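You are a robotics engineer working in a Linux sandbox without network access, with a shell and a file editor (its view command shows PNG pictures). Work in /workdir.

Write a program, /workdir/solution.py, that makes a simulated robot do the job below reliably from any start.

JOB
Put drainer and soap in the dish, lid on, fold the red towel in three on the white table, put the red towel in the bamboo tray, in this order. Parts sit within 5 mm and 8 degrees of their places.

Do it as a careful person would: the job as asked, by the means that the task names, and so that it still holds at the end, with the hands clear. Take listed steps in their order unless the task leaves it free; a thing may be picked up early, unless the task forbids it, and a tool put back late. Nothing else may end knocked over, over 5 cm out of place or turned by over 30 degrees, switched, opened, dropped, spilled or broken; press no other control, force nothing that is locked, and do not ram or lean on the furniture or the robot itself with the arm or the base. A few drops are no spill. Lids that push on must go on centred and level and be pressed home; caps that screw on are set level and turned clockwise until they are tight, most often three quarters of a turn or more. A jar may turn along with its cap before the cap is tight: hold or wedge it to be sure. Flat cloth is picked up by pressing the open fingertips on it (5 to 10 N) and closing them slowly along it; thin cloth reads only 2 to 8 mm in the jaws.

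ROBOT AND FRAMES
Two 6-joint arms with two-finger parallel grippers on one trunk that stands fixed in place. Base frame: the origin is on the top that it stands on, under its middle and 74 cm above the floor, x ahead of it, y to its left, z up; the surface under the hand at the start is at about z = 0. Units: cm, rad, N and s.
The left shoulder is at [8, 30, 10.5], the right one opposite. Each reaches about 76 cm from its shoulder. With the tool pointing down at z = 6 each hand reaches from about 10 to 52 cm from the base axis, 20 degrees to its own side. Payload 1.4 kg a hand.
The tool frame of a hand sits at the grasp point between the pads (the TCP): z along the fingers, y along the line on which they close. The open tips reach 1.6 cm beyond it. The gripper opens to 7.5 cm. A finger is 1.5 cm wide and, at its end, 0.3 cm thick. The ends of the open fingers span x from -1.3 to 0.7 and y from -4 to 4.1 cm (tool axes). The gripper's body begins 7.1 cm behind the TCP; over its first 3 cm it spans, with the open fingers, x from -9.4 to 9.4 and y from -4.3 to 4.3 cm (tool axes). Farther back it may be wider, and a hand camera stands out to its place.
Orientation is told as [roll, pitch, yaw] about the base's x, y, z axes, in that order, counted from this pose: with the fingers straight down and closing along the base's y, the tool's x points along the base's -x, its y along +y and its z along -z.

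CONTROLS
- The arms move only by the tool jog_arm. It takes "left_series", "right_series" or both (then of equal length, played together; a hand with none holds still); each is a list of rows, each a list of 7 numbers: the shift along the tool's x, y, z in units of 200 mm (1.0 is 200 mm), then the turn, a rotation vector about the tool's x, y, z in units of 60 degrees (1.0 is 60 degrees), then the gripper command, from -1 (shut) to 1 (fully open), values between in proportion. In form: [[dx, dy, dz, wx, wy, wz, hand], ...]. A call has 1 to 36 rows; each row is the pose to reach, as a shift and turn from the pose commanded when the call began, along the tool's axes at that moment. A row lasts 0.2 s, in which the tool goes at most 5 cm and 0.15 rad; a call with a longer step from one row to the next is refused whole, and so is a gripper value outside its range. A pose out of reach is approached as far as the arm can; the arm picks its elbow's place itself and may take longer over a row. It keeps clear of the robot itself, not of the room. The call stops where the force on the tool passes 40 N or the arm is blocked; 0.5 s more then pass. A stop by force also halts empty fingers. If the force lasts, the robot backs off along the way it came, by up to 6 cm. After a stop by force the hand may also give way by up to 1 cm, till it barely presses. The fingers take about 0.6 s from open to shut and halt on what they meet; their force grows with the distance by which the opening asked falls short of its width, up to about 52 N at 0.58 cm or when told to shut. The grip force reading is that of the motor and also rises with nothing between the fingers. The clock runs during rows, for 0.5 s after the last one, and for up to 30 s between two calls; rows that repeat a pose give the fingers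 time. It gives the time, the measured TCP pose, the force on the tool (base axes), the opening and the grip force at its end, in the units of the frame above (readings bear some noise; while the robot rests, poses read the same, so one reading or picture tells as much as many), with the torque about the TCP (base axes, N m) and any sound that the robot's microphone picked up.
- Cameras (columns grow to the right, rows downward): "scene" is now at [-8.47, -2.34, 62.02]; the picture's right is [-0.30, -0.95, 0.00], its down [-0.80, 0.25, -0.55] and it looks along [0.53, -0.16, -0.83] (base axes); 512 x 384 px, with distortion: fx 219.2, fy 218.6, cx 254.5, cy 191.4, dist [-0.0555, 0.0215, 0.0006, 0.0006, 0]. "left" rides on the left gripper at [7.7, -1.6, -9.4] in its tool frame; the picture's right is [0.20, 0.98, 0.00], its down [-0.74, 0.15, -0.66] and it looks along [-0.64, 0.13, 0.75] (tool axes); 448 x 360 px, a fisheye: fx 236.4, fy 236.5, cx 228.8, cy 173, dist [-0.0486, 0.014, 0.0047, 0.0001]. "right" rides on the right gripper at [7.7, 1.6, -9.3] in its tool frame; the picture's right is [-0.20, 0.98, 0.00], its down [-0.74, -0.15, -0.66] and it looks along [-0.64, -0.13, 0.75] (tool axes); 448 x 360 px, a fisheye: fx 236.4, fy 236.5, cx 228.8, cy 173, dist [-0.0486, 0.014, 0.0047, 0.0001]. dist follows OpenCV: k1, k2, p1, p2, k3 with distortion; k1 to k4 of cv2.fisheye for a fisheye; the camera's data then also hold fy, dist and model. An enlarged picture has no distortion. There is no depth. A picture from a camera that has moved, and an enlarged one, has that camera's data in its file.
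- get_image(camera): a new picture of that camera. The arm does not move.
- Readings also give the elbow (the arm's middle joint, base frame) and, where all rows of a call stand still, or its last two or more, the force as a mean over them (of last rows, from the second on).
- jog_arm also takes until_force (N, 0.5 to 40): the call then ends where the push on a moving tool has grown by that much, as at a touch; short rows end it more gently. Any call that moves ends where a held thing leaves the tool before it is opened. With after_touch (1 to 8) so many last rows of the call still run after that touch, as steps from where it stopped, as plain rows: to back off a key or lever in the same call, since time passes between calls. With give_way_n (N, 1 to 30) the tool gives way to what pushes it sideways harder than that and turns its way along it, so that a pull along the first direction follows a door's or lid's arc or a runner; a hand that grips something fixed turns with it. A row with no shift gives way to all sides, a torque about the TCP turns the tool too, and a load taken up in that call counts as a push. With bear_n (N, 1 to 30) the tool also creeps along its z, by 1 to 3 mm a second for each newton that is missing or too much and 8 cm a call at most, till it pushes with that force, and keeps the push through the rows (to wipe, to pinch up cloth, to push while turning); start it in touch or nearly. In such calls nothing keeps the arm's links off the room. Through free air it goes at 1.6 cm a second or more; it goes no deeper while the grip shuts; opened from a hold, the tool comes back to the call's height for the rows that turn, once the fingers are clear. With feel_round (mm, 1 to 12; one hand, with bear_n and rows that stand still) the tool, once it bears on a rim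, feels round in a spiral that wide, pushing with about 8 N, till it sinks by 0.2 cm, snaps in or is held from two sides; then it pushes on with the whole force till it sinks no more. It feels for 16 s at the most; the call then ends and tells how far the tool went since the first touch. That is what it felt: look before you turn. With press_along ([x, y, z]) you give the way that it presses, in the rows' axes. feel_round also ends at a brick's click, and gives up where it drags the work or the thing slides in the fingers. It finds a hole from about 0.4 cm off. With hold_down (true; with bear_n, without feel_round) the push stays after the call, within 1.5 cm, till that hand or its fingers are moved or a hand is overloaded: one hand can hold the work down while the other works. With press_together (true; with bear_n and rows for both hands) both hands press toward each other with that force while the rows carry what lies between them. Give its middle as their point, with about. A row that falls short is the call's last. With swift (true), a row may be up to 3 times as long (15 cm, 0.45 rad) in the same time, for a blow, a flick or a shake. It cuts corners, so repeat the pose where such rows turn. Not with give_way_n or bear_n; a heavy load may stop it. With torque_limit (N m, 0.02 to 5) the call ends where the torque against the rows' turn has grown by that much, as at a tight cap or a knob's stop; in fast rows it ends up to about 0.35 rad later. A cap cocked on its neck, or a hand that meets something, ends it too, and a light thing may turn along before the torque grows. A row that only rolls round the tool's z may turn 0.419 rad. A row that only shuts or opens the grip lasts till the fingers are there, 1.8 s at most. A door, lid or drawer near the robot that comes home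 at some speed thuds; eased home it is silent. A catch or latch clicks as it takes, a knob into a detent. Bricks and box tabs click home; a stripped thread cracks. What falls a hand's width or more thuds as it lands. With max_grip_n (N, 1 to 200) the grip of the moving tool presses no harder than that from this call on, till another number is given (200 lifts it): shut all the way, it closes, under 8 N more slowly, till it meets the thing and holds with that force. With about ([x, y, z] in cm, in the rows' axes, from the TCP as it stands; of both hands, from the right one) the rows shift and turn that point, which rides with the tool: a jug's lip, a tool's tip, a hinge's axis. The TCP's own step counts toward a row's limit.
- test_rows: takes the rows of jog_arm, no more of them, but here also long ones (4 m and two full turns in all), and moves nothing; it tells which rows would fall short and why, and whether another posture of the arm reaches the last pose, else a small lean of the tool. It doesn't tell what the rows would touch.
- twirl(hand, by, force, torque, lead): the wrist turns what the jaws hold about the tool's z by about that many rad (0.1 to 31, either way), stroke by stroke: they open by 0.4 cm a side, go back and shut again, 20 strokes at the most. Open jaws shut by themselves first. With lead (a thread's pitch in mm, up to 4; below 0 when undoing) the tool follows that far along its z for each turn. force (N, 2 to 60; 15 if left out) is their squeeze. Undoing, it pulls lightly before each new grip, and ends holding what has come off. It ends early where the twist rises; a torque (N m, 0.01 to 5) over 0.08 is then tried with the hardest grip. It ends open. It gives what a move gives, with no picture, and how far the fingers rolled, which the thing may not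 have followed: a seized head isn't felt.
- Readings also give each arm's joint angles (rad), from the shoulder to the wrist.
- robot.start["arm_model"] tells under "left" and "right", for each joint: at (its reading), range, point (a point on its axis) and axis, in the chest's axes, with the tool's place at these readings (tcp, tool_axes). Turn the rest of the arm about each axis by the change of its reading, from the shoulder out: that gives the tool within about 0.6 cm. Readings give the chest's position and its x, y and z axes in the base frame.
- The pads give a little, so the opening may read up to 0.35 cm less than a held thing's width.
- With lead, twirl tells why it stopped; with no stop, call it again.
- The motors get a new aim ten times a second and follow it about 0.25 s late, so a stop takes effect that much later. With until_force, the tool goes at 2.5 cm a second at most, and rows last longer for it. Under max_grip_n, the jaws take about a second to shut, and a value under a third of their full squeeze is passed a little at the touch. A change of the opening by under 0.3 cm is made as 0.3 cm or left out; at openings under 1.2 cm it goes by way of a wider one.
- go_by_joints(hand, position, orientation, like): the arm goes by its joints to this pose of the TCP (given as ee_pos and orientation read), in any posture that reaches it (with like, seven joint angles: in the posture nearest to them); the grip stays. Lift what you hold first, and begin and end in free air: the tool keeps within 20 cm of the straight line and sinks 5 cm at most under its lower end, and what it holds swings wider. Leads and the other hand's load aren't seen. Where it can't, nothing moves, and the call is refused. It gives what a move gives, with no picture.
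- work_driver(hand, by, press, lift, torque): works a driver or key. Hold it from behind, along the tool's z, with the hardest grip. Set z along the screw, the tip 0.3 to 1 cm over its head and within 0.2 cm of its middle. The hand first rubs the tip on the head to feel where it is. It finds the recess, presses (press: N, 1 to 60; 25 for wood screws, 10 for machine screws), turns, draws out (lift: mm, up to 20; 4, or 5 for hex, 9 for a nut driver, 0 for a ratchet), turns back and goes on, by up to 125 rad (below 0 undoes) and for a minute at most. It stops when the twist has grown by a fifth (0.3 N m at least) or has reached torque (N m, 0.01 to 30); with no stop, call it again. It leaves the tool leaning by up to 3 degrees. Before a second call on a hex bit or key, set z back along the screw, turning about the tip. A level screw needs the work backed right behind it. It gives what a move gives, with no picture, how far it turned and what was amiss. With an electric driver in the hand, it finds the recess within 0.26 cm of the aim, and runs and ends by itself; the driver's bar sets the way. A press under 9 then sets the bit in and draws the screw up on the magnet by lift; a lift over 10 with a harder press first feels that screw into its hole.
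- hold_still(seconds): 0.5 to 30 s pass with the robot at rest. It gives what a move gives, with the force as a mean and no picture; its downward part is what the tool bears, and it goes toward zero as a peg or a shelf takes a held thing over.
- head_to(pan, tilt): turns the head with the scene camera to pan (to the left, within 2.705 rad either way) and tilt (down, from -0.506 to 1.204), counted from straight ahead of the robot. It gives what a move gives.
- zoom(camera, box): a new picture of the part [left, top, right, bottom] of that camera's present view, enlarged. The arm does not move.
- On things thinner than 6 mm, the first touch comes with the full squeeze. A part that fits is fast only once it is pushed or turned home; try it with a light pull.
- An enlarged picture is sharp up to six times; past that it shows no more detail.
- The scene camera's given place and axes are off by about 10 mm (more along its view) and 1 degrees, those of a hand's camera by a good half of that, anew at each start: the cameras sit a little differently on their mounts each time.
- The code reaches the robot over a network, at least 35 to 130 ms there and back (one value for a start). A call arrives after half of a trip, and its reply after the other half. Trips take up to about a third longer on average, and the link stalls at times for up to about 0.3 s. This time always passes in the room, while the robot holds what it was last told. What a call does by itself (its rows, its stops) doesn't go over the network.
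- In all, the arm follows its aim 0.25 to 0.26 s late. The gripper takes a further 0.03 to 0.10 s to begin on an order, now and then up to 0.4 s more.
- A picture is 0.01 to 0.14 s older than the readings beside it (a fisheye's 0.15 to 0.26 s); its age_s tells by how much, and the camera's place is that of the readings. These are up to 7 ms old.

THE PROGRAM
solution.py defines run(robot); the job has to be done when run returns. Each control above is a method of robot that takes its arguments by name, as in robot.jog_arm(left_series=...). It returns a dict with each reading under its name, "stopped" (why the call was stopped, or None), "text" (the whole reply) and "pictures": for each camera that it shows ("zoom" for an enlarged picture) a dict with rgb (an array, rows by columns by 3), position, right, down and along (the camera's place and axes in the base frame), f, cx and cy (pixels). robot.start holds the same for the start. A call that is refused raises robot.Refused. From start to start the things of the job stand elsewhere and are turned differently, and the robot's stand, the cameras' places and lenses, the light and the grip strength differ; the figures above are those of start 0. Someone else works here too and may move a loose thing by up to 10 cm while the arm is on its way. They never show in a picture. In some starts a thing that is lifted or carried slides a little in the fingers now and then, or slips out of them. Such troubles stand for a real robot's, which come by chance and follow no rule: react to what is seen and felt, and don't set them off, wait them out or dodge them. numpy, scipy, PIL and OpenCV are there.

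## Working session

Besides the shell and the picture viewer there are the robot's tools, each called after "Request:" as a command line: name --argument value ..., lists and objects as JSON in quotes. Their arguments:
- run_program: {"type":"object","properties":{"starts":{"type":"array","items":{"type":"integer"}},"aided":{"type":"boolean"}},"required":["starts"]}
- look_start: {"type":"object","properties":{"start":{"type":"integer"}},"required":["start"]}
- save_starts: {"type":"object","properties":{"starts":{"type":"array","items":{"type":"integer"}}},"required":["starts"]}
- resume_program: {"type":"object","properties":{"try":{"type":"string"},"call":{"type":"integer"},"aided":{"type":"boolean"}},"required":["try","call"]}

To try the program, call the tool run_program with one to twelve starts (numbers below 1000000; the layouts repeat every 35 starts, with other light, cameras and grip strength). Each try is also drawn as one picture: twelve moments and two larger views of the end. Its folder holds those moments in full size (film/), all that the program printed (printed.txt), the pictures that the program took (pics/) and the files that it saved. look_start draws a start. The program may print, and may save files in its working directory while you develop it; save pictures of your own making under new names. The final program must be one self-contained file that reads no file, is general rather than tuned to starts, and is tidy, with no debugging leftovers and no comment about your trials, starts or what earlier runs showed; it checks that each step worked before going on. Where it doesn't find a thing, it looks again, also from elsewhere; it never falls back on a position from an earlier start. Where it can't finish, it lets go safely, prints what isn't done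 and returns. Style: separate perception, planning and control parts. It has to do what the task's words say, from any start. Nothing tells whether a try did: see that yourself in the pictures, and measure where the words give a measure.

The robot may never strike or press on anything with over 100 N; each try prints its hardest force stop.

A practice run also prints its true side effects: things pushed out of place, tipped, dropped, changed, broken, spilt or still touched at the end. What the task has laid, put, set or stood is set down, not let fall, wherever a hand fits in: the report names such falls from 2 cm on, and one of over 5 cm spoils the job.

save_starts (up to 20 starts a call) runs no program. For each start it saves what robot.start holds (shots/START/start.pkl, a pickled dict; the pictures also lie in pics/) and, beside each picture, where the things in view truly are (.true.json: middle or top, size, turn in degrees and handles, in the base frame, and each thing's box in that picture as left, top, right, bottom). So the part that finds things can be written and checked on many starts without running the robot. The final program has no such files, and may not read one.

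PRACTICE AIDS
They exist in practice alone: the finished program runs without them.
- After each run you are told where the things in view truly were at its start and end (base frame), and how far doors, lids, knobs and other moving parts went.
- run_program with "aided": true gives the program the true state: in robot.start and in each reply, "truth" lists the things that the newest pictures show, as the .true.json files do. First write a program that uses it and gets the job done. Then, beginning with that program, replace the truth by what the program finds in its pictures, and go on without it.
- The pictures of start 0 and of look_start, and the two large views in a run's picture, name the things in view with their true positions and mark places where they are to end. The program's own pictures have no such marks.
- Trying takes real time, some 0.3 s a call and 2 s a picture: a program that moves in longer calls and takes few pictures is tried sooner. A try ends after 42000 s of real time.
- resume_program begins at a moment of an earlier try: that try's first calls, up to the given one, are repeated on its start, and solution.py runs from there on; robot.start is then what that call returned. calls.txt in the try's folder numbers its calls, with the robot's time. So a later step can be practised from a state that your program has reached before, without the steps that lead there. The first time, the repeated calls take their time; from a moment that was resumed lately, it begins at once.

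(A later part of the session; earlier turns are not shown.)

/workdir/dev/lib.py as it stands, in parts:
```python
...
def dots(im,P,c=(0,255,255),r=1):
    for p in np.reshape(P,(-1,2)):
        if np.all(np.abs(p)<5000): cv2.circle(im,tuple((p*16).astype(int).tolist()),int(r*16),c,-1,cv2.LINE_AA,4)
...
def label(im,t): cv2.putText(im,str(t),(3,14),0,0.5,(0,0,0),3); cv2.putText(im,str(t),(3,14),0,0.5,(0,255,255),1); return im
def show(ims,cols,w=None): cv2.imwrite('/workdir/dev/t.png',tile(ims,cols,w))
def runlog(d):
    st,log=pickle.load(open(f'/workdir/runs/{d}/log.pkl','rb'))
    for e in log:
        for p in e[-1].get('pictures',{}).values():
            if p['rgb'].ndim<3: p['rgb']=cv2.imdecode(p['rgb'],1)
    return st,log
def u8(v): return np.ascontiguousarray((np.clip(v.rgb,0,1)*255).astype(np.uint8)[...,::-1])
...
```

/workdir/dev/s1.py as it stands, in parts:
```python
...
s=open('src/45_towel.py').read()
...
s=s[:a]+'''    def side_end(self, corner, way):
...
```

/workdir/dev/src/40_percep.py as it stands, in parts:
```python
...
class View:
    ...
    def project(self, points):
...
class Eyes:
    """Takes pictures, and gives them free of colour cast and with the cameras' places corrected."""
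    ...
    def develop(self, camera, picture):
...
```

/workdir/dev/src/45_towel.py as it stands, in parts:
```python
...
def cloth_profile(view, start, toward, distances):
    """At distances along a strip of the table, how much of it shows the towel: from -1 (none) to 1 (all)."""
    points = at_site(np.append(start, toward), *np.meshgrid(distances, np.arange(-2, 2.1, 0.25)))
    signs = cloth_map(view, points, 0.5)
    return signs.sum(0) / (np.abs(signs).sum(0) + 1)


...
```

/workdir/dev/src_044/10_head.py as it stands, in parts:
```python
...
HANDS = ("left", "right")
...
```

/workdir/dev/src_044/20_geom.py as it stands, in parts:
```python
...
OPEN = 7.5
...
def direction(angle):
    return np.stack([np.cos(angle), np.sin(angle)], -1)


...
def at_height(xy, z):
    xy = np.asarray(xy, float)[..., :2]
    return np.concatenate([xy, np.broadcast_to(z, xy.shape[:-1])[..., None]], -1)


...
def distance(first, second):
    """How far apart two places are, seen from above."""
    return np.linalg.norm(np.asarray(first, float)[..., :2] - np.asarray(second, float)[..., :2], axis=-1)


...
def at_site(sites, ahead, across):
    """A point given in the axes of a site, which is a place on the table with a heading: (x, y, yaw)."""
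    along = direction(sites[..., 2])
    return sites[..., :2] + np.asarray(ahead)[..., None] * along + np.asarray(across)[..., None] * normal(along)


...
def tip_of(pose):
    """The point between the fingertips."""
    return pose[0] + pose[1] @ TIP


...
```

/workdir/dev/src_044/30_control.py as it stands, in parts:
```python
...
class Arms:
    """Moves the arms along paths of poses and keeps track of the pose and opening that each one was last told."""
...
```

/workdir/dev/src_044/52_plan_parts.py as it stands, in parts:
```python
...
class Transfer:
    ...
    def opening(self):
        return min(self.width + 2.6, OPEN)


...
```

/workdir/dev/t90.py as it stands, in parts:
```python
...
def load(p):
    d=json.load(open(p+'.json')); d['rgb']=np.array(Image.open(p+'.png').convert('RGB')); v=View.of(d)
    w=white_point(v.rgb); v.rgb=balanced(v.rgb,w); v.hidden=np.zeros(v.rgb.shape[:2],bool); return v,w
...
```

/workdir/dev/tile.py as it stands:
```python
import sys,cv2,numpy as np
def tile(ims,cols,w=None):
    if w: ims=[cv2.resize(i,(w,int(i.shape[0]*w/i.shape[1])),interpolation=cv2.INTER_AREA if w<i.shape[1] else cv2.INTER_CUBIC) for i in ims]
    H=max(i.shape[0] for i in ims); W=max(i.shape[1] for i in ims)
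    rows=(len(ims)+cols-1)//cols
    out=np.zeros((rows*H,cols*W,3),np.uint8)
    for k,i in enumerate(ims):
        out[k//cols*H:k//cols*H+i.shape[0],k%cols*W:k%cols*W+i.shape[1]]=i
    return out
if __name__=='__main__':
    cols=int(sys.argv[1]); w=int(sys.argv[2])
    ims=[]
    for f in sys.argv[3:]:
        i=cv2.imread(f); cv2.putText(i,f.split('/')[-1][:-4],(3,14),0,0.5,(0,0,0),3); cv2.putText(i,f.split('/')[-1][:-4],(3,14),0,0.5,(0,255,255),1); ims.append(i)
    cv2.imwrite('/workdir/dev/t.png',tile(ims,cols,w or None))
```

Request:
run_program --starts '[1014,1055,1034,1019,1013,1026,1001,1002,1004,1007,1008,1009]' --aided true

```text
start 1014: the program ran to its end; ended at 306 s after 261 calls; force stops 0; side effects: none; picture: runs/049_start1014/film.png
truly, at the start (base frame, cm): teal soap dish middle [35.0, -34.4, 0.7], turned -171.0 degrees; slatted soap drainer middle [48.6, -37.9, 0.7], turned 149.0 degrees; purple soap bar middle [53.7, -4.4, 1.0], turned -70.0 degrees; teal china lid middle [32.9, -19.9, 3.2], turned 169.0 degrees; red towel middle [34.2, 2.3, 2.0], its own corners [[48.4, 7.0, 1.0], [31.9, 9.5, 0.3], [14.0, 2.5, 0.3], [39.5, -10.2, 0.5]], 33% lying open; white table top [27.7, 4.6, 0.0], turned 77.0 degrees; bamboo tray inside top [42.2, 43.5, 0.6], turned 71.0 degrees; bamboo tray middle [42.2, 43.5, 1.4], turned 71.0 degrees
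truly, at the end (base frame, cm): teal soap dish middle [35.0, -34.5, 0.7], turned -172.0 degrees; teal china lid middle [35.2, -34.6, 3.7], turned -172.0 degrees; red towel middle [31.7, -9.1, 1.4], its own corners [[34.2, -23.9, 1.5], [36.2, 5.2, 1.5], [32.0, 4.6, 0.3], [26.4, -22.9, 0.3]], 28% lying open; white table top [27.7, 4.6, 0.0], turned 77.0 degrees; bamboo tray inside top [42.2, 43.5, 0.6], turned 71.0 degrees

start 1055: the program ran to its end; ended at 316 s after 246 calls; force stops 0; side effects: none; picture: runs/049_start1055/film.png
truly, at the start (base frame, cm): teal soap dish middle [21.1, -16.4, 0.7], turned 158.0 degrees; slatted soap drainer middle [41.8, -44.5, 0.7], turned -177.0 degrees; purple soap bar middle [36.4, -21.0, 1.0], turned -88.0 degrees; teal china lid middle [50.3, -22.2, 3.2], turned 103.0 degrees; red towel middle [35.7, 5.6, 2.0], its own corners [[49.5, 8.9, 0.4], [34.1, 12.3, 0.3], [28.0, 11.3, 3.3], [37.4, -7.2, 0.3]], 26% lying open; white table top [30.7, 6.9, 0.0], turned 77.0 degrees; bamboo tray inside top [40.4, 37.5, 0.6], turned 59.0 degrees; bamboo tray middle [40.4, 37.5, 1.4], turned 59.0 degrees
truly, at the end (base frame, cm): teal soap dish middle [20.9, -16.3, 0.7], turned 158.0 degrees; teal china lid middle [20.8, -16.2, 3.7], turned 158.0 degrees; red towel middle [33.5, -7.8, 1.0], its own corners [[39.4, -22.8, 1.6], [39.9, 6.4, 1.9], [28.1, 7.2, 0.3], [25.9, -20.7, 0.8]], 34% lying open; white table top [30.7, 6.9, 0.0], turned 77.0 degrees; bamboo tray inside top [46.5, 45.7, 0.6], turned 60.0 degrees

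start 1034: the program ran to its end; ended at 361 s after 322 calls; force stops 0; side effects: none; picture: runs/049_start1034/film.png
truly, at the start (base frame, cm): teal soap dish middle [51.2, -31.8, 0.7], turned -11.0 degrees; slatted soap drainer middle [56.8, -16.9, 0.7], turned -13.0 degrees; purple soap bar middle [47.9, -8.7, 1.0], turned 28.0 degrees; teal china lid middle [23.1, -9.0, 3.2], turned 31.0 degrees; red towel middle [32.6, 6.8, 2.0], its own corners [[42.2, 16.8, 0.3], [27.6, 11.5, 0.3], [21.4, 7.6, 3.1], [41.1, -3.2, 0.3]], 27% lying open; white table top [29.0, 11.7, 0.0], turned 92.0 degrees; bamboo tray inside top [29.4, 52.0, 0.6], turned 85.0 degrees; bamboo tray middle [29.4, 52.0, 1.4], turned 85.0 degrees; succulent middle [3.3, -50.3, 5.3], turned 92.0 degrees
truly, at the end (base frame, cm): teal soap dish middle [51.3, -31.2, 0.7], turned -12.0 degrees; teal china lid middle [51.5, -31.2, 3.7], turned -12.0 degrees; red towel middle [25.0, -8.2, 1.0], its own corners [[38.0, -16.1, 2.0], [19.2, 5.8, 1.7], [11.9, -3.9, 0.3], [34.6, -21.5, 0.5]], 38% lying open; white table top [29.0, 11.7, 0.0], turned 92.0 degrees; bamboo tray inside top [29.4, 52.0, 0.6], turned 85.0 degrees

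start 1019: the program ran to its end; ended at 340 s after 279 calls; force stops 0; side effects: none; picture: runs/049_start1019/film.png
truly, at the start (base frame, cm): teal soap dish middle [34.1, -27.7, 0.7], turned 71.0 degrees; slatted soap drainer middle [32.9, -40.6, 0.7], turned -3.0 degrees; purple soap bar middle [48.1, -9.6, 1.0], turned 65.0 degrees; teal china lid middle [17.7, -12.4, 3.2], turned -131.0 degrees; red towel middle [34.2, 5.8, 2.0], its own corners [[47.5, 10.2, 0.8], [32.1, 12.5, 0.3], [25.8, 12.1, 3.2], [38.1, -6.6, 0.3]], 27% lying open; white table top [26.8, 7.5, 0.0], turned 76.0 degrees; bamboo tray inside top [36.1, 45.9, 0.6], turned 88.0 degrees; bamboo tray middle [36.1, 45.9, 1.4], turned 88.0 degrees
truly, at the end (base frame, cm): teal soap dish middle [34.1, -27.6, 0.7], turned 71.0 degrees; teal china lid middle [34.3, -27.5, 3.7], turned -109.0 degrees; red towel middle [25.2, -4.0, 1.0], its own corners [[31.5, -18.1, 1.4], [28.8, 11.0, 1.6], [16.9, 8.5, 0.3], [21.1, -19.9, 0.3]], 36% lying open; white table top [26.8, 7.5, 0.0], turned 76.0 degrees; bamboo tray inside top [36.1, 45.9, 0.6], turned 88.0 degrees

start 1013: the program ran to its end; ended at 352 s after 300 calls; force stops 0; side effects: none; picture: runs/049_start1013/film.png
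truly, at the start (base frame, cm): teal soap dish middle [55.4, -7.5, 0.7], turned -146.0 degrees; slatted soap drainer middle [49.3, 6.4, 0.7], turned -156.0 degrees; purple soap bar middle [34.1, -0.1, 1.0], turned 1.0 degrees; teal china lid middle [21.4, -14.1, 3.2], turned 85.0 degrees; red towel middle [32.0, 22.3, 2.0], its own corners [[42.1, 32.2, 0.3], [27.3, 27.1, 0.3], [22.2, 22.8, 3.0], [41.5, 12.7, 0.3]], 26% lying open; white table top [27.1, 20.7, 0.0], turned 101.0 degrees; bamboo tray inside top [21.7, 58.9, 0.6], turned 95.0 degrees; succulent middle [11.2, -44.6, 5.3], turned 101.0 degrees; bamboo tray middle [21.7, 58.9, 1.4], turned 95.0 degrees
truly, at the end (base frame, cm): teal soap dish middle [55.4, -7.5, 0.7], turned -146.0 degrees; teal china lid middle [55.5, -7.3, 3.7], turned 35.0 degrees; red towel middle [22.8, -5.3, 0.9], its own corners [[30.2, -19.7, 1.4], [29.0, 8.8, 1.7], [15.9, 9.1, 0.3], [16.4, -19.7, 0.3]], 36% lying open; white table top [27.1, 20.7, 0.0], turned 101.0 degrees; bamboo tray inside top [21.7, 58.9, 0.6], turned 95.0 degrees

start 1026: the program ran to its end; ended at 341 s after 282 calls; force stops 0; side effects: none; picture: runs/049_start1026/film.png
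truly, at the start (base frame, cm): teal soap dish middle [34.6, -25.5, 0.7], turned 72.0 degrees; slatted soap drainer middle [49.2, -49.5, 0.7], turned -12.0 degrees; purple soap bar middle [45.3, -29.5, 1.0], turned -122.0 degrees; teal china lid middle [28.7, -46.7, 3.2], turned 32.0 degrees; red towel middle [35.5, -2.6, 2.0], its own corners [[44.3, 8.5, 0.7], [30.2, 1.8, 0.3], [24.2, -3.8, 3.5], [45.8, -10.3, 0.3]], 28% lying open; white table top [29.1, -3.2, 0.0], turned 84.0 degrees; bamboo tray inside top [37.8, 25.1, 0.6], turned 81.0 degrees; bamboo tray middle [37.8, 25.1, 1.4], turned 81.0 degrees; succulent middle [-5.5, -60.7, 5.3], turned 84.0 degrees
truly, at the end (base frame, cm): teal soap dish middle [35.2, -25.7, 0.7], turned 72.0 degrees; teal china lid middle [35.3, -26.0, 3.7], turned 72.0 degrees; red towel middle [29.2, -3.8, 0.9], its own corners [[34.8, -18.1, 1.5], [33.8, 10.6, 1.5], [21.7, 10.0, 0.3], [23.6, -18.5, 0.3]], 35% lying open; white table top [29.1, -3.2, 0.0], turned 84.0 degrees; bamboo tray inside top [43.4, 36.6, 0.6], turned 82.0 degrees

start 1001: the program ran to its end; ended at 333 s after 281 calls; force stops 0; side effects: none; picture: runs/049_start1001/film.png
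truly, at the start (base frame, cm): teal soap dish middle [19.3, -46.3, 0.7], turned 12.0 degrees; slatted soap drainer middle [49.5, -34.2, 0.7], turned 48.0 degrees; purple soap bar middle [45.0, -21.5, 1.0], turned 3.0 degrees; teal china lid middle [25.6, -28.6, 3.2], turned 146.0 degrees; red towel middle [37.4, -4.5, 2.0], its own corners [[43.8, 8.5, 0.8], [31.1, -1.1, 0.3], [27.8, -8.1, 3.0], [49.1, -10.4, 0.3]], 27% lying open; white table top [26.8, -3.4, 0.0], turned 90.0 degrees; bamboo tray inside top [39.8, 30.3, 0.6], turned 105.0 degrees; bamboo tray middle [39.8, 30.3, 1.4], turned 105.0 degrees
truly, at the end (base frame, cm): teal soap dish middle [19.4, -46.4, 0.7], turned 12.0 degrees; teal china lid middle [19.3, -46.3, 3.7], turned -168.0 degrees; red towel middle [24.7, -10.4, 0.9], its own corners [[33.4, -22.9, 1.5], [28.7, 5.3, 1.5], [15.6, 1.4, 0.3], [21.0, -26.2, 0.3]], 36% lying open; white table top [26.8, -3.4, 0.0], turned 90.0 degrees; bamboo tray inside top [39.7, 40.2, 0.6], turned 106.0 degrees

start 1002: the program ran to its end; ended at 331 s after 263 calls; force stops 0; side effects: none; picture: runs/049_start1002/film.png
truly, at the start (base frame, cm): teal soap dish middle [40.7, -32.2, 0.7], turned 68.0 degrees; slatted soap drainer middle [54.8, -23.7, 0.7], turned -55.0 degrees; purple soap bar middle [40.3, -18.0, 1.0], turned 157.0 degrees; teal china lid middle [19.0, -24.3, 3.2], turned 99.0 degrees; red towel middle [36.9, 2.7, 1.9], its own corners [[49.1, 10.4, 0.3], [33.4, 8.9, 0.4], [17.2, -0.2, 3.1], [43.8, -9.5, 0.3]], 32% lying open; white table top [31.4, 6.0, 0.0], turned 81.0 degrees; bamboo tray inside top [47.0, 38.8, 0.6], turned 67.0 degrees; bamboo tray middle [47.0, 38.8, 1.4], turned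 67.0 degrees
truly, at the end (base frame, cm): teal soap dish middle [40.7, -32.2, 0.7], turned 68.0 degrees; teal china lid middle [40.7, -32.2, 3.7], turned 68.0 degrees; red towel middle [31.4, -1.2, 0.9], its own corners [[28.8, -17.3, 0.9], [45.1, 7.0, 1.6], [32.5, 15.1, 0.5], [16.5, -6.5, 1.1]], 34% lying open; white table top [31.4, 6.0, 0.0], turned 81.0 degrees; bamboo tray inside top [47.0, 38.8, 0.6], turned 67.0 degrees

start 1004: the program ran to its end; ended at 357 s after 293 calls; force stops 0; side effects: none; picture: runs/049_start1004/film.png
truly, at the start (base frame, cm): teal soap dish middle [39.0, -50.8, 0.7], turned -43.0 degrees; slatted soap drainer middle [19.6, -24.3, 0.7], turned 81.0 degrees; purple soap bar middle [51.4, -26.9, 1.0], turned 135.0 degrees; teal china lid middle [12.3, -48.5, 3.2], turned 62.0 degrees; red towel middle [34.0, -12.0, 1.9], its own corners [[45.4, -3.4, 0.3], [30.3, -5.8, 0.3], [14.8, -16.6, 3.2], [42.4, -23.3, 0.3]], 32% lying open; white table top [26.1, -8.2, 0.0], turned 77.0 degrees; bamboo tray inside top [44.7, 19.2, 0.6], turned 67.0 degrees; bamboo tray middle [44.7, 19.2, 1.4], turned 67.0 degrees; lint roller middle [9.1, 53.0, 2.6], turned 81.0 degrees
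truly, at the end (base frame, cm): teal soap dish middle [39.0, -50.8, 0.7], turned -43.0 degrees; teal china lid middle [39.2, -50.8, 3.7], turned 137.0 degrees; red towel middle [21.6, -8.3, 0.9], its own corners [[31.8, -20.0, 1.4], [21.2, 7.1, 1.6], [10.6, 1.7, 0.3], [20.3, -24.2, 0.3]], 35% lying open; white table top [26.1, -8.2, 0.0], turned 77.0 degrees; bamboo tray inside top [51.3, 37.3, 0.6], turned 65.0 degrees

start 1007: the program ran to its end; ended at 326 s after 283 calls; force stops 0; side effects: none; picture: runs/049_start1007/film.png
truly, at the start (base frame, cm): teal soap dish middle [37.1, -43.3, 0.7], turned 68.0 degrees; slatted soap drainer middle [53.7, -29.5, 0.7], turned -57.0 degrees; purple soap bar middle [50.9, -17.5, 1.0], turned 160.0 degrees; teal china lid middle [25.6, -24.8, 3.2], turned -76.0 degrees; red towel middle [37.8, 2.7, 2.0], its own corners [[46.5, 9.6, 3.8], [36.9, 10.8, 0.3], [18.3, 3.7, 0.3], [38.0, -9.8, 0.3]], 29% lying open; white table top [27.3, 1.2, 0.0], turned 83.0 degrees; bamboo tray inside top [41.6, 25.1, 0.6], turned 67.0 degrees; bamboo tray middle [41.6, 25.1, 1.4], turned 67.0 degrees
truly, at the end (base frame, cm): teal soap dish middle [37.1, -43.3, 0.7], turned 68.0 degrees; teal china lid middle [37.3, -43.4, 3.7], turned -112.0 degrees; red towel middle [30.7, -9.2, 1.2], its own corners [[33.0, -24.8, 1.5], [38.2, 4.0, 2.0], [30.4, 5.8, 0.3], [26.6, -22.9, 0.3]], 32% lying open; white table top [27.3, 1.2, 0.0], turned 83.0 degrees; bamboo tray inside top [47.5, 38.2, 0.6], turned 67.0 degrees

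start 1008: the program ran to its end; ended at 316 s after 271 calls; force stops 0; side effects: none; picture: runs/049_start1008/film.png
truly, at the start (base frame, cm): teal soap dish middle [23.2, -22.3, 0.7], turned 86.0 degrees; slatted soap drainer middle [33.8, -9.9, 0.7], turned 153.0 degrees; purple soap bar middle [15.5, 3.0, 1.0], turned -143.0 degrees; teal china lid middle [12.3, -8.9, 3.2], turned 68.0 degrees; red towel middle [38.9, 11.1, 2.0], its own corners [[53.1, 12.9, 1.2], [38.3, 18.2, 0.3], [30.9, 18.2, 3.1], [39.3, -2.3, 0.3]], 27% lying open; white table top [26.3, 22.7, 0.0], turned 58.0 degrees; bamboo tray inside top [47.0, 55.8, 0.6], turned 71.0 degrees; bamboo tray middle [47.0, 55.8, 1.4], turned 71.0 degrees
truly, at the end (base frame, cm): teal soap dish middle [22.6, -22.3, 0.7], turned 86.0 degrees; teal china lid middle [22.5, -22.5, 3.7], turned 86.0 degrees; red towel middle [25.3, 3.1, 0.9], its own corners [[23.5, -11.4, 1.5], [36.7, 14.1, 0.7], [25.5, 17.3, 0.3], [13.7, -8.6, 0.3]], 38% lying open; white table top [26.3, 22.7, 0.0], turned 58.0 degrees; bamboo tray inside top [47.0, 55.8, 0.6], turned 71.0 degrees

start 1009: the program ran to its end; ended at 421 s after 367 calls; force stops 0; side effects: none; picture: runs/049_start1009/film.png
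truly, at the start (base frame, cm): teal soap dish middle [38.8, -20.3, 0.7], turned 63.0 degrees; slatted soap drainer middle [46.5, -34.6, 0.7], turned -176.0 degrees; purple soap bar middle [50.8, -11.5, 1.0], turned 75.0 degrees; teal china lid middle [29.4, -39.2, 3.2], turned -87.0 degrees; red towel middle [39.7, 3.2, 2.0], its own corners [[52.5, 9.5, 0.9], [36.9, 9.7, 0.3], [29.9, 6.4, 3.1], [44.7, -8.2, 0.3]], 27% lying open; white table top [27.1, 3.9, 0.0], turned 80.0 degrees; bamboo tray inside top [40.3, 41.5, 0.6], turned 90.0 degrees; bamboo tray middle [40.3, 41.5, 1.4], turned 90.0 degrees
truly, at the end (base frame, cm): teal soap dish middle [38.8, -20.3, 0.7], turned 63.0 degrees; teal china lid middle [38.9, -20.5, 3.7], turned -117.0 degrees; red towel middle [24.1, 3.4, 0.9], its own corners [[17.9, -11.0, 1.4], [37.2, 11.4, 1.5], [29.2, 17.3, 0.3], [12.4, -6.4, 0.3]], 40% lying open; white table top [27.1, 3.9, 0.0], turned 80.0 degrees; bamboo tray inside top [40.3, 51.2, 0.6], turned 77.0 degrees
```

```bash
cd /workdir/dev; cat > t100.py <<'EOF'
from lib import *
rows=[]
for d in sorted(glob.glob('/workdir/runs/'+sys.argv[1]+'_*')):
    n=int(d.split('start')[1]); st,log=runlog(os.path.basename(d)); k=0
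    class R:
        start=st; Refused=Exception
    A=Arms(R); E=Eyes(A); views={}
    for i,name,kw,r in log:
        if 'left_ee_pos' in r: A.reading=r
        for h in HANDS:
            if h+'_series' in kw: A.opening[h]=(kw[h+'_series'][-1][6]+1)/2*OPEN
        if name=='get_image' and kw['camera'] in HANDS: h=kw['camera']; views[i]=(h,E.develop(h,r['pictures'][h]),A.pose(h))
    for l in open(d+'/out.txt'):
        w=l.split()
        if len(w)<4: continue
        if w[2]=='VAR': cur=dict(var=w[3],P=eval(w[4]),i0=int(w[0])); k+=1
        elif not k: continue
        elif w[2]=='T' and w[3]=='before': cur['before']=np.array(eval(w[4]))
        elif w[2] in('pressed','shut','UP'): cur[w[2]]=np.array(eval(w[3]))
        elif w[2]=='T' and w[3]=='up':
            C=np.array(eval(w[4])); i=int(w[0])
            for j,h in enumerate(HANDS):
                p=np.array(cur['P'][j]); c=2+np.argmin(distance(cur['before'][2:],p[:2])); o=direction(p[2])
                _,v,pose=views[i-1+j]; tip=tip_of(pose)
                rows.append(dict(n=n,k=k,h=h,var=cur['var'],over=-(cur['before'][c,:2]-p[:2])@o,z=C[c,2],out=(C[c,:2]-tip[:2])@o,w=cur['UP'][j],v=v,v0=views[cur['i0']-1+j][1],tip=tip,p=p,
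                     zp=cur['pressed'][j,2],zs=cur['shut'][j,2],dp=-(cur['pressed'][j,:2]-p[:2])@o))
        elif w[2] in('failed','!'): print(n,l[:120].strip())
for r in rows:
    for k in('v','v0'): r[k].rgb=r[k].rgb.astype(np.float16)
pickle.dump(rows,open('/tmp/rows%s.pkl'%sys.argv[1],'wb'))
for n in sorted({r['n'] for r in rows}):
    for h in HANDS: print(n,h[0],' '.join('%s%+.1f:%s%.1f'%(r['var'],r['over'],'ok' if r['z']>1.5 else 'XX',r['z']) for r in rows if r['n']==n and r['h']==h))
for v in sorted({r['var'] for r in rows}):
    R=[r for r in rows if r['var']==v]; print(v,len(R),sum(r['z']<1.5 for r in R),[(sum(r['z']<1.5 for r in R if a<=r['over']<b),sum(a<=r['over']<b for r in R)) for a,b in((-9,.5),(.5,1.5),(1.5,2.5),(2.5,19))])
EOF
python3 t100.py 049
```

```text
1001 265 319s/1592 ! jog_arm  [right hand out of reach, approached as far as the arm can: row 15 (row 15: the arm would meet
1001 266 320s/1596 ! jog_arm  [right hand out of reach, approached as far as the arm can: row 1 (row 1: the arm would meet th
1001 267 321s/1600 ! jog_arm  [right hand out of reach, approached as far as the arm can: row 1 (row 1: the arm would meet th
1001 268 322s/1605 ! jog_arm  [right hand out of reach, approached as far as the arm can: row 1 (row 1: the arm would meet th
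1001 269 322s/1609 ! jog_arm  [right hand out of reach, approached as far as the arm can: row 1 (row 1: the arm would meet th
1001 270 323s/1613 ! jog_arm  [right hand out of reach, approached as far as the arm can: row 1 (row 1: the arm would meet th
1001 271 324s/1617 ! jog_arm  [right hand out of reach, approached as far as the arm can: row 1 (row 1: the arm would meet th
1001 272 325s/1621 ! jog_arm  [right hand out of reach, approached as far as the arm can: row 1 (row 1: the arm would meet th
1001 272 325s/1621 failed an arm was stopped on its way
1001 l B+0.2:ok3.0 D+0.1:ok4.0 A-1.1:ok3.6 C-0.7:ok4.6 B-0.4:ok3.9 D-1.0:ok3.9 A-0.1:ok4.4
1001 r B+0.5:ok4.1 D+0.9:ok4.8 A+1.6:ok4.1 C+0.9:ok4.4 B+1.1:ok4.2 D+1.0:ok4.6 A+1.3:ok3.7
1002 l C+1.4:ok3.5 A-0.1:ok4.5 D-0.4:ok4.3 B-0.4:ok4.2 C-0.0:ok4.5 A-0.0:ok4.0 D+0.1:ok5.4 B+0.7:ok5.2
1002 r C+3.1:ok3.7 A+1.4:ok4.2 D-1.1:ok4.6 B-0.4:ok4.7 C+0.5:ok5.0 A-0.9:ok5.5 D-0.5:ok4.7 B-1.8:ok3.1
1004 l A-0.0:ok4.3 B+0.2:ok4.5 C+0.3:ok4.8 D-0.8:ok4.4 A-1.1:ok4.5 B-0.8:ok4.7 C-0.4:ok4.2 D-0.8:ok4.4
1004 r A+0.1:ok4.1 B+0.3:ok4.4 C+0.3:ok4.3 D+0.6:ok4.5 A+1.7:ok3.9 B+0.0:ok4.4 C+0.3:ok4.5 D+0.3:ok4.5
1007 l D+2.5:ok3.3 C+4.4:ok5.1 B+3.7:ok3.4 A+4.3:ok3.0 D+4.0:ok3.2 C+3.0:ok3.6 B+3.1:ok3.0 A+4.6:ok2.7
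1007 r D+3.0:ok2.6 C+3.4:ok3.0 B+4.2:ok2.6 A+4.0:ok2.9 D+4.2:ok2.9 C+6.0:ok1.7 B+6.2:ok1.8 A+5.7:ok1.9
1008 l A+1.0:ok3.8 B+1.0:ok4.8 C+0.9:ok4.9 D+0.9:ok4.2 A+1.0:ok5.0 B+1.0:ok4.7 C+0.7:ok4.3 D+0.9:ok4.7
1008 r A+0.9:ok4.9 B+0.4:ok5.3 C+0.4:ok5.2 D+0.5:ok5.2 A+0.6:ok5.1 B+0.7:ok2.2 C+1.6:ok2.3 D+1.7:ok2.0
1009 l B+1.8:ok4.7 D+2.5:ok4.8 A+2.5:ok4.5 C+3.4:XX0.5 B+4.0:ok2.9 D+4.3:ok4.4 A+3.8:ok3.9 C+4.2:XX0.3
1009 r B+1.7:XX0.3 D+2.6:ok3.6 A+3.2:ok3.2 C+4.2:XX0.3 B+4.3:XX0.3 D+4.8:ok3.9 A+4.0:XX0.8 C+5.1:XX0.8
1013 l B+0.3:ok4.3 D+1.5:ok3.6 A-0.2:ok3.5 C+0.6:ok3.6 B+1.2:ok4.6 D+0.9:ok4.1 A+0.5:ok3.9 C+1.3:ok3.9
1013 r B+0.5:ok4.2 D+0.9:ok4.5 A+1.3:ok4.2 C+1.1:ok4.3 B+1.1:ok4.1 D+1.3:ok4.4 A+0.7:ok4.1 C+0.5:ok4.2
1014 l C+1.8:ok3.6 A+1.7:ok3.2 D+2.5:ok4.9 B+2.1:ok3.3 C+2.2:ok3.6 A+2.8:ok2.2 D+3.9:ok3.2 B+6.0:ok2.4
1014 r C+1.6:ok5.1 A+1.2:ok2.4 D+1.8:ok5.0 B+2.1:ok2.9 C+1.0:ok4.9 A+1.6:ok2.9 D+1.7:ok5.4 B+1.8:ok3.5
1019 l D+0.5:ok4.9 C+0.9:ok3.5 B+0.9:ok4.1 A+1.2:ok4.1 D+1.2:ok4.5 C+1.3:ok4.0 B+1.8:ok3.9 A+2.0:ok4.0
1019 r D+0.3:ok4.7 C+0.9:ok4.7 B+0.2:ok4.4 A-0.2:ok4.1 D-0.0:ok4.7 C+0.5:ok5.5 B+2.0:ok5.2 A+2.4:ok5.1
1026 l C+0.6:ok4.0 A+0.3:ok4.4 D+0.2:ok4.5 B+0.6:ok3.8 C+0.6:ok4.6 A+0.4:ok4.1 D+0.6:ok3.9 B+1.7:ok4.2
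1026 r C+0.4:ok3.9 A+0.2:ok4.0 D+0.3:ok4.9 B+0.5:ok4.5 C-0.4:ok4.5 A-0.2:ok4.5 D-0.5:ok4.4 B+0.9:ok4.5
1034 l C+1.6:ok4.0 A+0.6:ok4.3 D+0.3:ok4.7 B-0.5:ok4.3 C+0.1:ok4.4 A-0.0:ok4.0 D+0.3:ok4.0 B+0.0:ok4.5
1034 r C+1.6:ok4.2 A+2.4:XX0.7 D+2.0:ok5.4 B+2.9:XX0.7 C+4.1:XX0.6 A+5.1:ok2.5 D+5.9:XX0.6 B+6.8:ok1.7
1055 l D+1.9:ok3.4 C+0.6:ok3.7 B+1.6:ok3.9 A+0.3:ok3.3 D+1.7:ok3.4
1055 r D+1.0:ok4.3 C+1.1:ok3.9 B+1.1:ok4.0 A+0.8:ok4.2 D+0.8:ok4.7
A 46 2 [(np.int64(0), np.int64(16)), (np.int64(0), np.int64(13)), (np.int64(1), np.int64(8)), (np.int64(1), np.int64(9))]
B 46 3 [(np.int64(0), np.int64(16)), (np.int64(0), np.int64(12)), (np.int64(1), np.int64(9)), (np.int64(2), np.int64(9))]
C 44 5 [(np.int64(0), np.int64(11)), (np.int64(0), np.int64(17)), (np.int64(0), np.int64(6)), (np.int64(5), np.int64(10))]
D 48 1 [(np.int64(0), np.int64(16)), (np.int64(0), np.int64(14)), (np.int64(0), np.int64(7)), (np.int64(1), np.int64(11))]
```

```bash
cd /workdir/dev; cat > t101.py <<'EOF'
from lib import *
rows=pickle.load(open('/tmp/rows049.pkl','rb'))
def reach_out(v,tip,outward):
    depths=np.arange(0,9,0.1); prof=cloth_profile(v,tip[:2],outward,depths)
    return depths[np.append(0,np.flatnonzero(prof>0.0)).max()]
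for r in rows:
    for k in('v','v0'): r[k].rgb=r[k].rgb.astype(np.float32)
    r['m']=reach_out(r['v'],r['tip'],r['p'][2])
R=sorted(rows,key=lambda r:-r['m'])
print([(round(float(r['m']),1),float(r['z'])) for r in R[:45]])
print('missed',[(round(float(r['m']),1),float(r['z']),float(r['w'])) for r in R if r['z']<2.3])
print('thin',[(round(float(r['m']),1),float(r['z']),float(r['w'])) for r in R if r['w']<0.75])
for v in 'ABCD': print(v,[np.percentile([r[k] for r in rows if r['var']==v],[10,50,90]) for k in ('zp','zs','dp','z','m')])
sel=[r for r in R if r['z']<2.3][:15]+[r for r in R if r['z']>=2.3][:9]; ims=[]
for r in sel:
    im=u8(r['v']); dots(im,r['v'].project(at_height(at_site(np.append(r['tip'][:2],r['p'][2]),*np.meshgrid(np.arange(0,8),[-2,2])),.5)),(0,255,255),1.5)
    ims.append(label(np.ascontiguousarray(im[:260,50:400]),f"{r['n']}{r['h'][0]}{r['k']}{r['var']} z{r['z']} m{r['m']:.1f} w{r['w']}"))
show(ims,6,330)
EOF
python3 t101.py
```

```text
[(3.6, 5.4), (3.3, 4.7), (3.2, 0.6), (3.1, 4.8), (3.1, 4.3), (3.1, 0.6), (2.9, 4.9), (2.8, 4.5), (2.8, 4.7), (2.8, 4.5), (2.8, 4.3), (2.7, 4.2), (2.7, 4.5), (2.7, 0.7), (2.7, 4.7), (2.6, 4.4), (2.6, 5.0), (2.5, 4.1), (2.5, 2.6), (2.5, 2.9), (2.5, 4.3), (2.5, 4.4), (2.4, 3.0), (2.3, 4.1), (2.3, 4.8), (2.3, 0.3), (2.3, 4.5), (2.3, 4.5), (2.3, 4.5), (2.2, 4.4), (2.2, 4.3), (2.2, 2.9), (2.2, 4.2), (2.2, 2.5), (2.1, 4.2), (2.1, 4.6), (2.1, 3.8), (2.1, 4.8), (2.1, 4.2), (2.1, 4.1), (2.1, 4.7), (2.1, 4.2), (2.1, 0.7), (2.0, 2.6), (2.0, 4.7)]
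missed [(3.2, 0.6, 0.82), (3.1, 0.6, 0.8), (2.7, 0.7, 0.93), (2.3, 0.3, 0.7), (2.1, 0.7, 0.78), (1.9, 1.7, 1.38), (1.9, 0.5, 0.72), (1.6, 0.3, 0.74), (1.1, 0.8, 0.74), (1.0, 0.8, 0.75), (0.9, 0.3, 0.82), (0.9, 2.2, 1.1), (0.7, 1.8, 1.11), (0.3, 0.3, 0.81), (0.2, 2.0, 0.72), (0.1, 2.2, 0.74), (0.0, 1.9, 1.11), (0.0, 1.7, 0.95)]
thin [(2.3, 0.3, 0.7), (2.0, 4.7, 0.73), (1.9, 0.5, 0.72), (1.6, 0.3, 0.74), (1.3, 2.9, 0.72), (1.1, 0.8, 0.74), (0.6, 3.6, 0.7), (0.2, 2.0, 0.72), (0.1, 2.2, 0.74), (0.1, 2.3, 0.74), (0.0, 4.9, 0.74), (0.0, 5.3, 0.74), (0.0, 5.2, 0.74), (0.0, 5.2, 0.74), (0.0, 5.1, 0.74)]
A [array([0.66, 0.83, 0.97]), array([0.72, 1.08, 1.33]), array([4.07, 4.32, 4.54]), array([2.45, 4.  , 4.7 ]), array([0.  , 0.65, 2.25])]
B [array([0.64, 0.8 , 0.98]), array([0.64, 1.04, 1.32]), array([5.52, 5.76, 5.96]), array([2. , 4.1, 4.7]), array([0.  , 0.55, 2.3 ])]
C [array([0.59, 0.73, 0.93]), array([0.57, 0.9 , 1.1 ]), array([3.9 , 4.22, 4.39]), array([1.07, 4.1 , 4.97]), array([0.  , 0.1 , 2.47])]
D [array([0.94, 1.12, 1.31]), array([0.6, 1. , 1.3]), array([5.46, 5.75, 6.28]), array([3.2 , 4.4 , 4.93]), array([0.  , 0.15, 2.73])]
```

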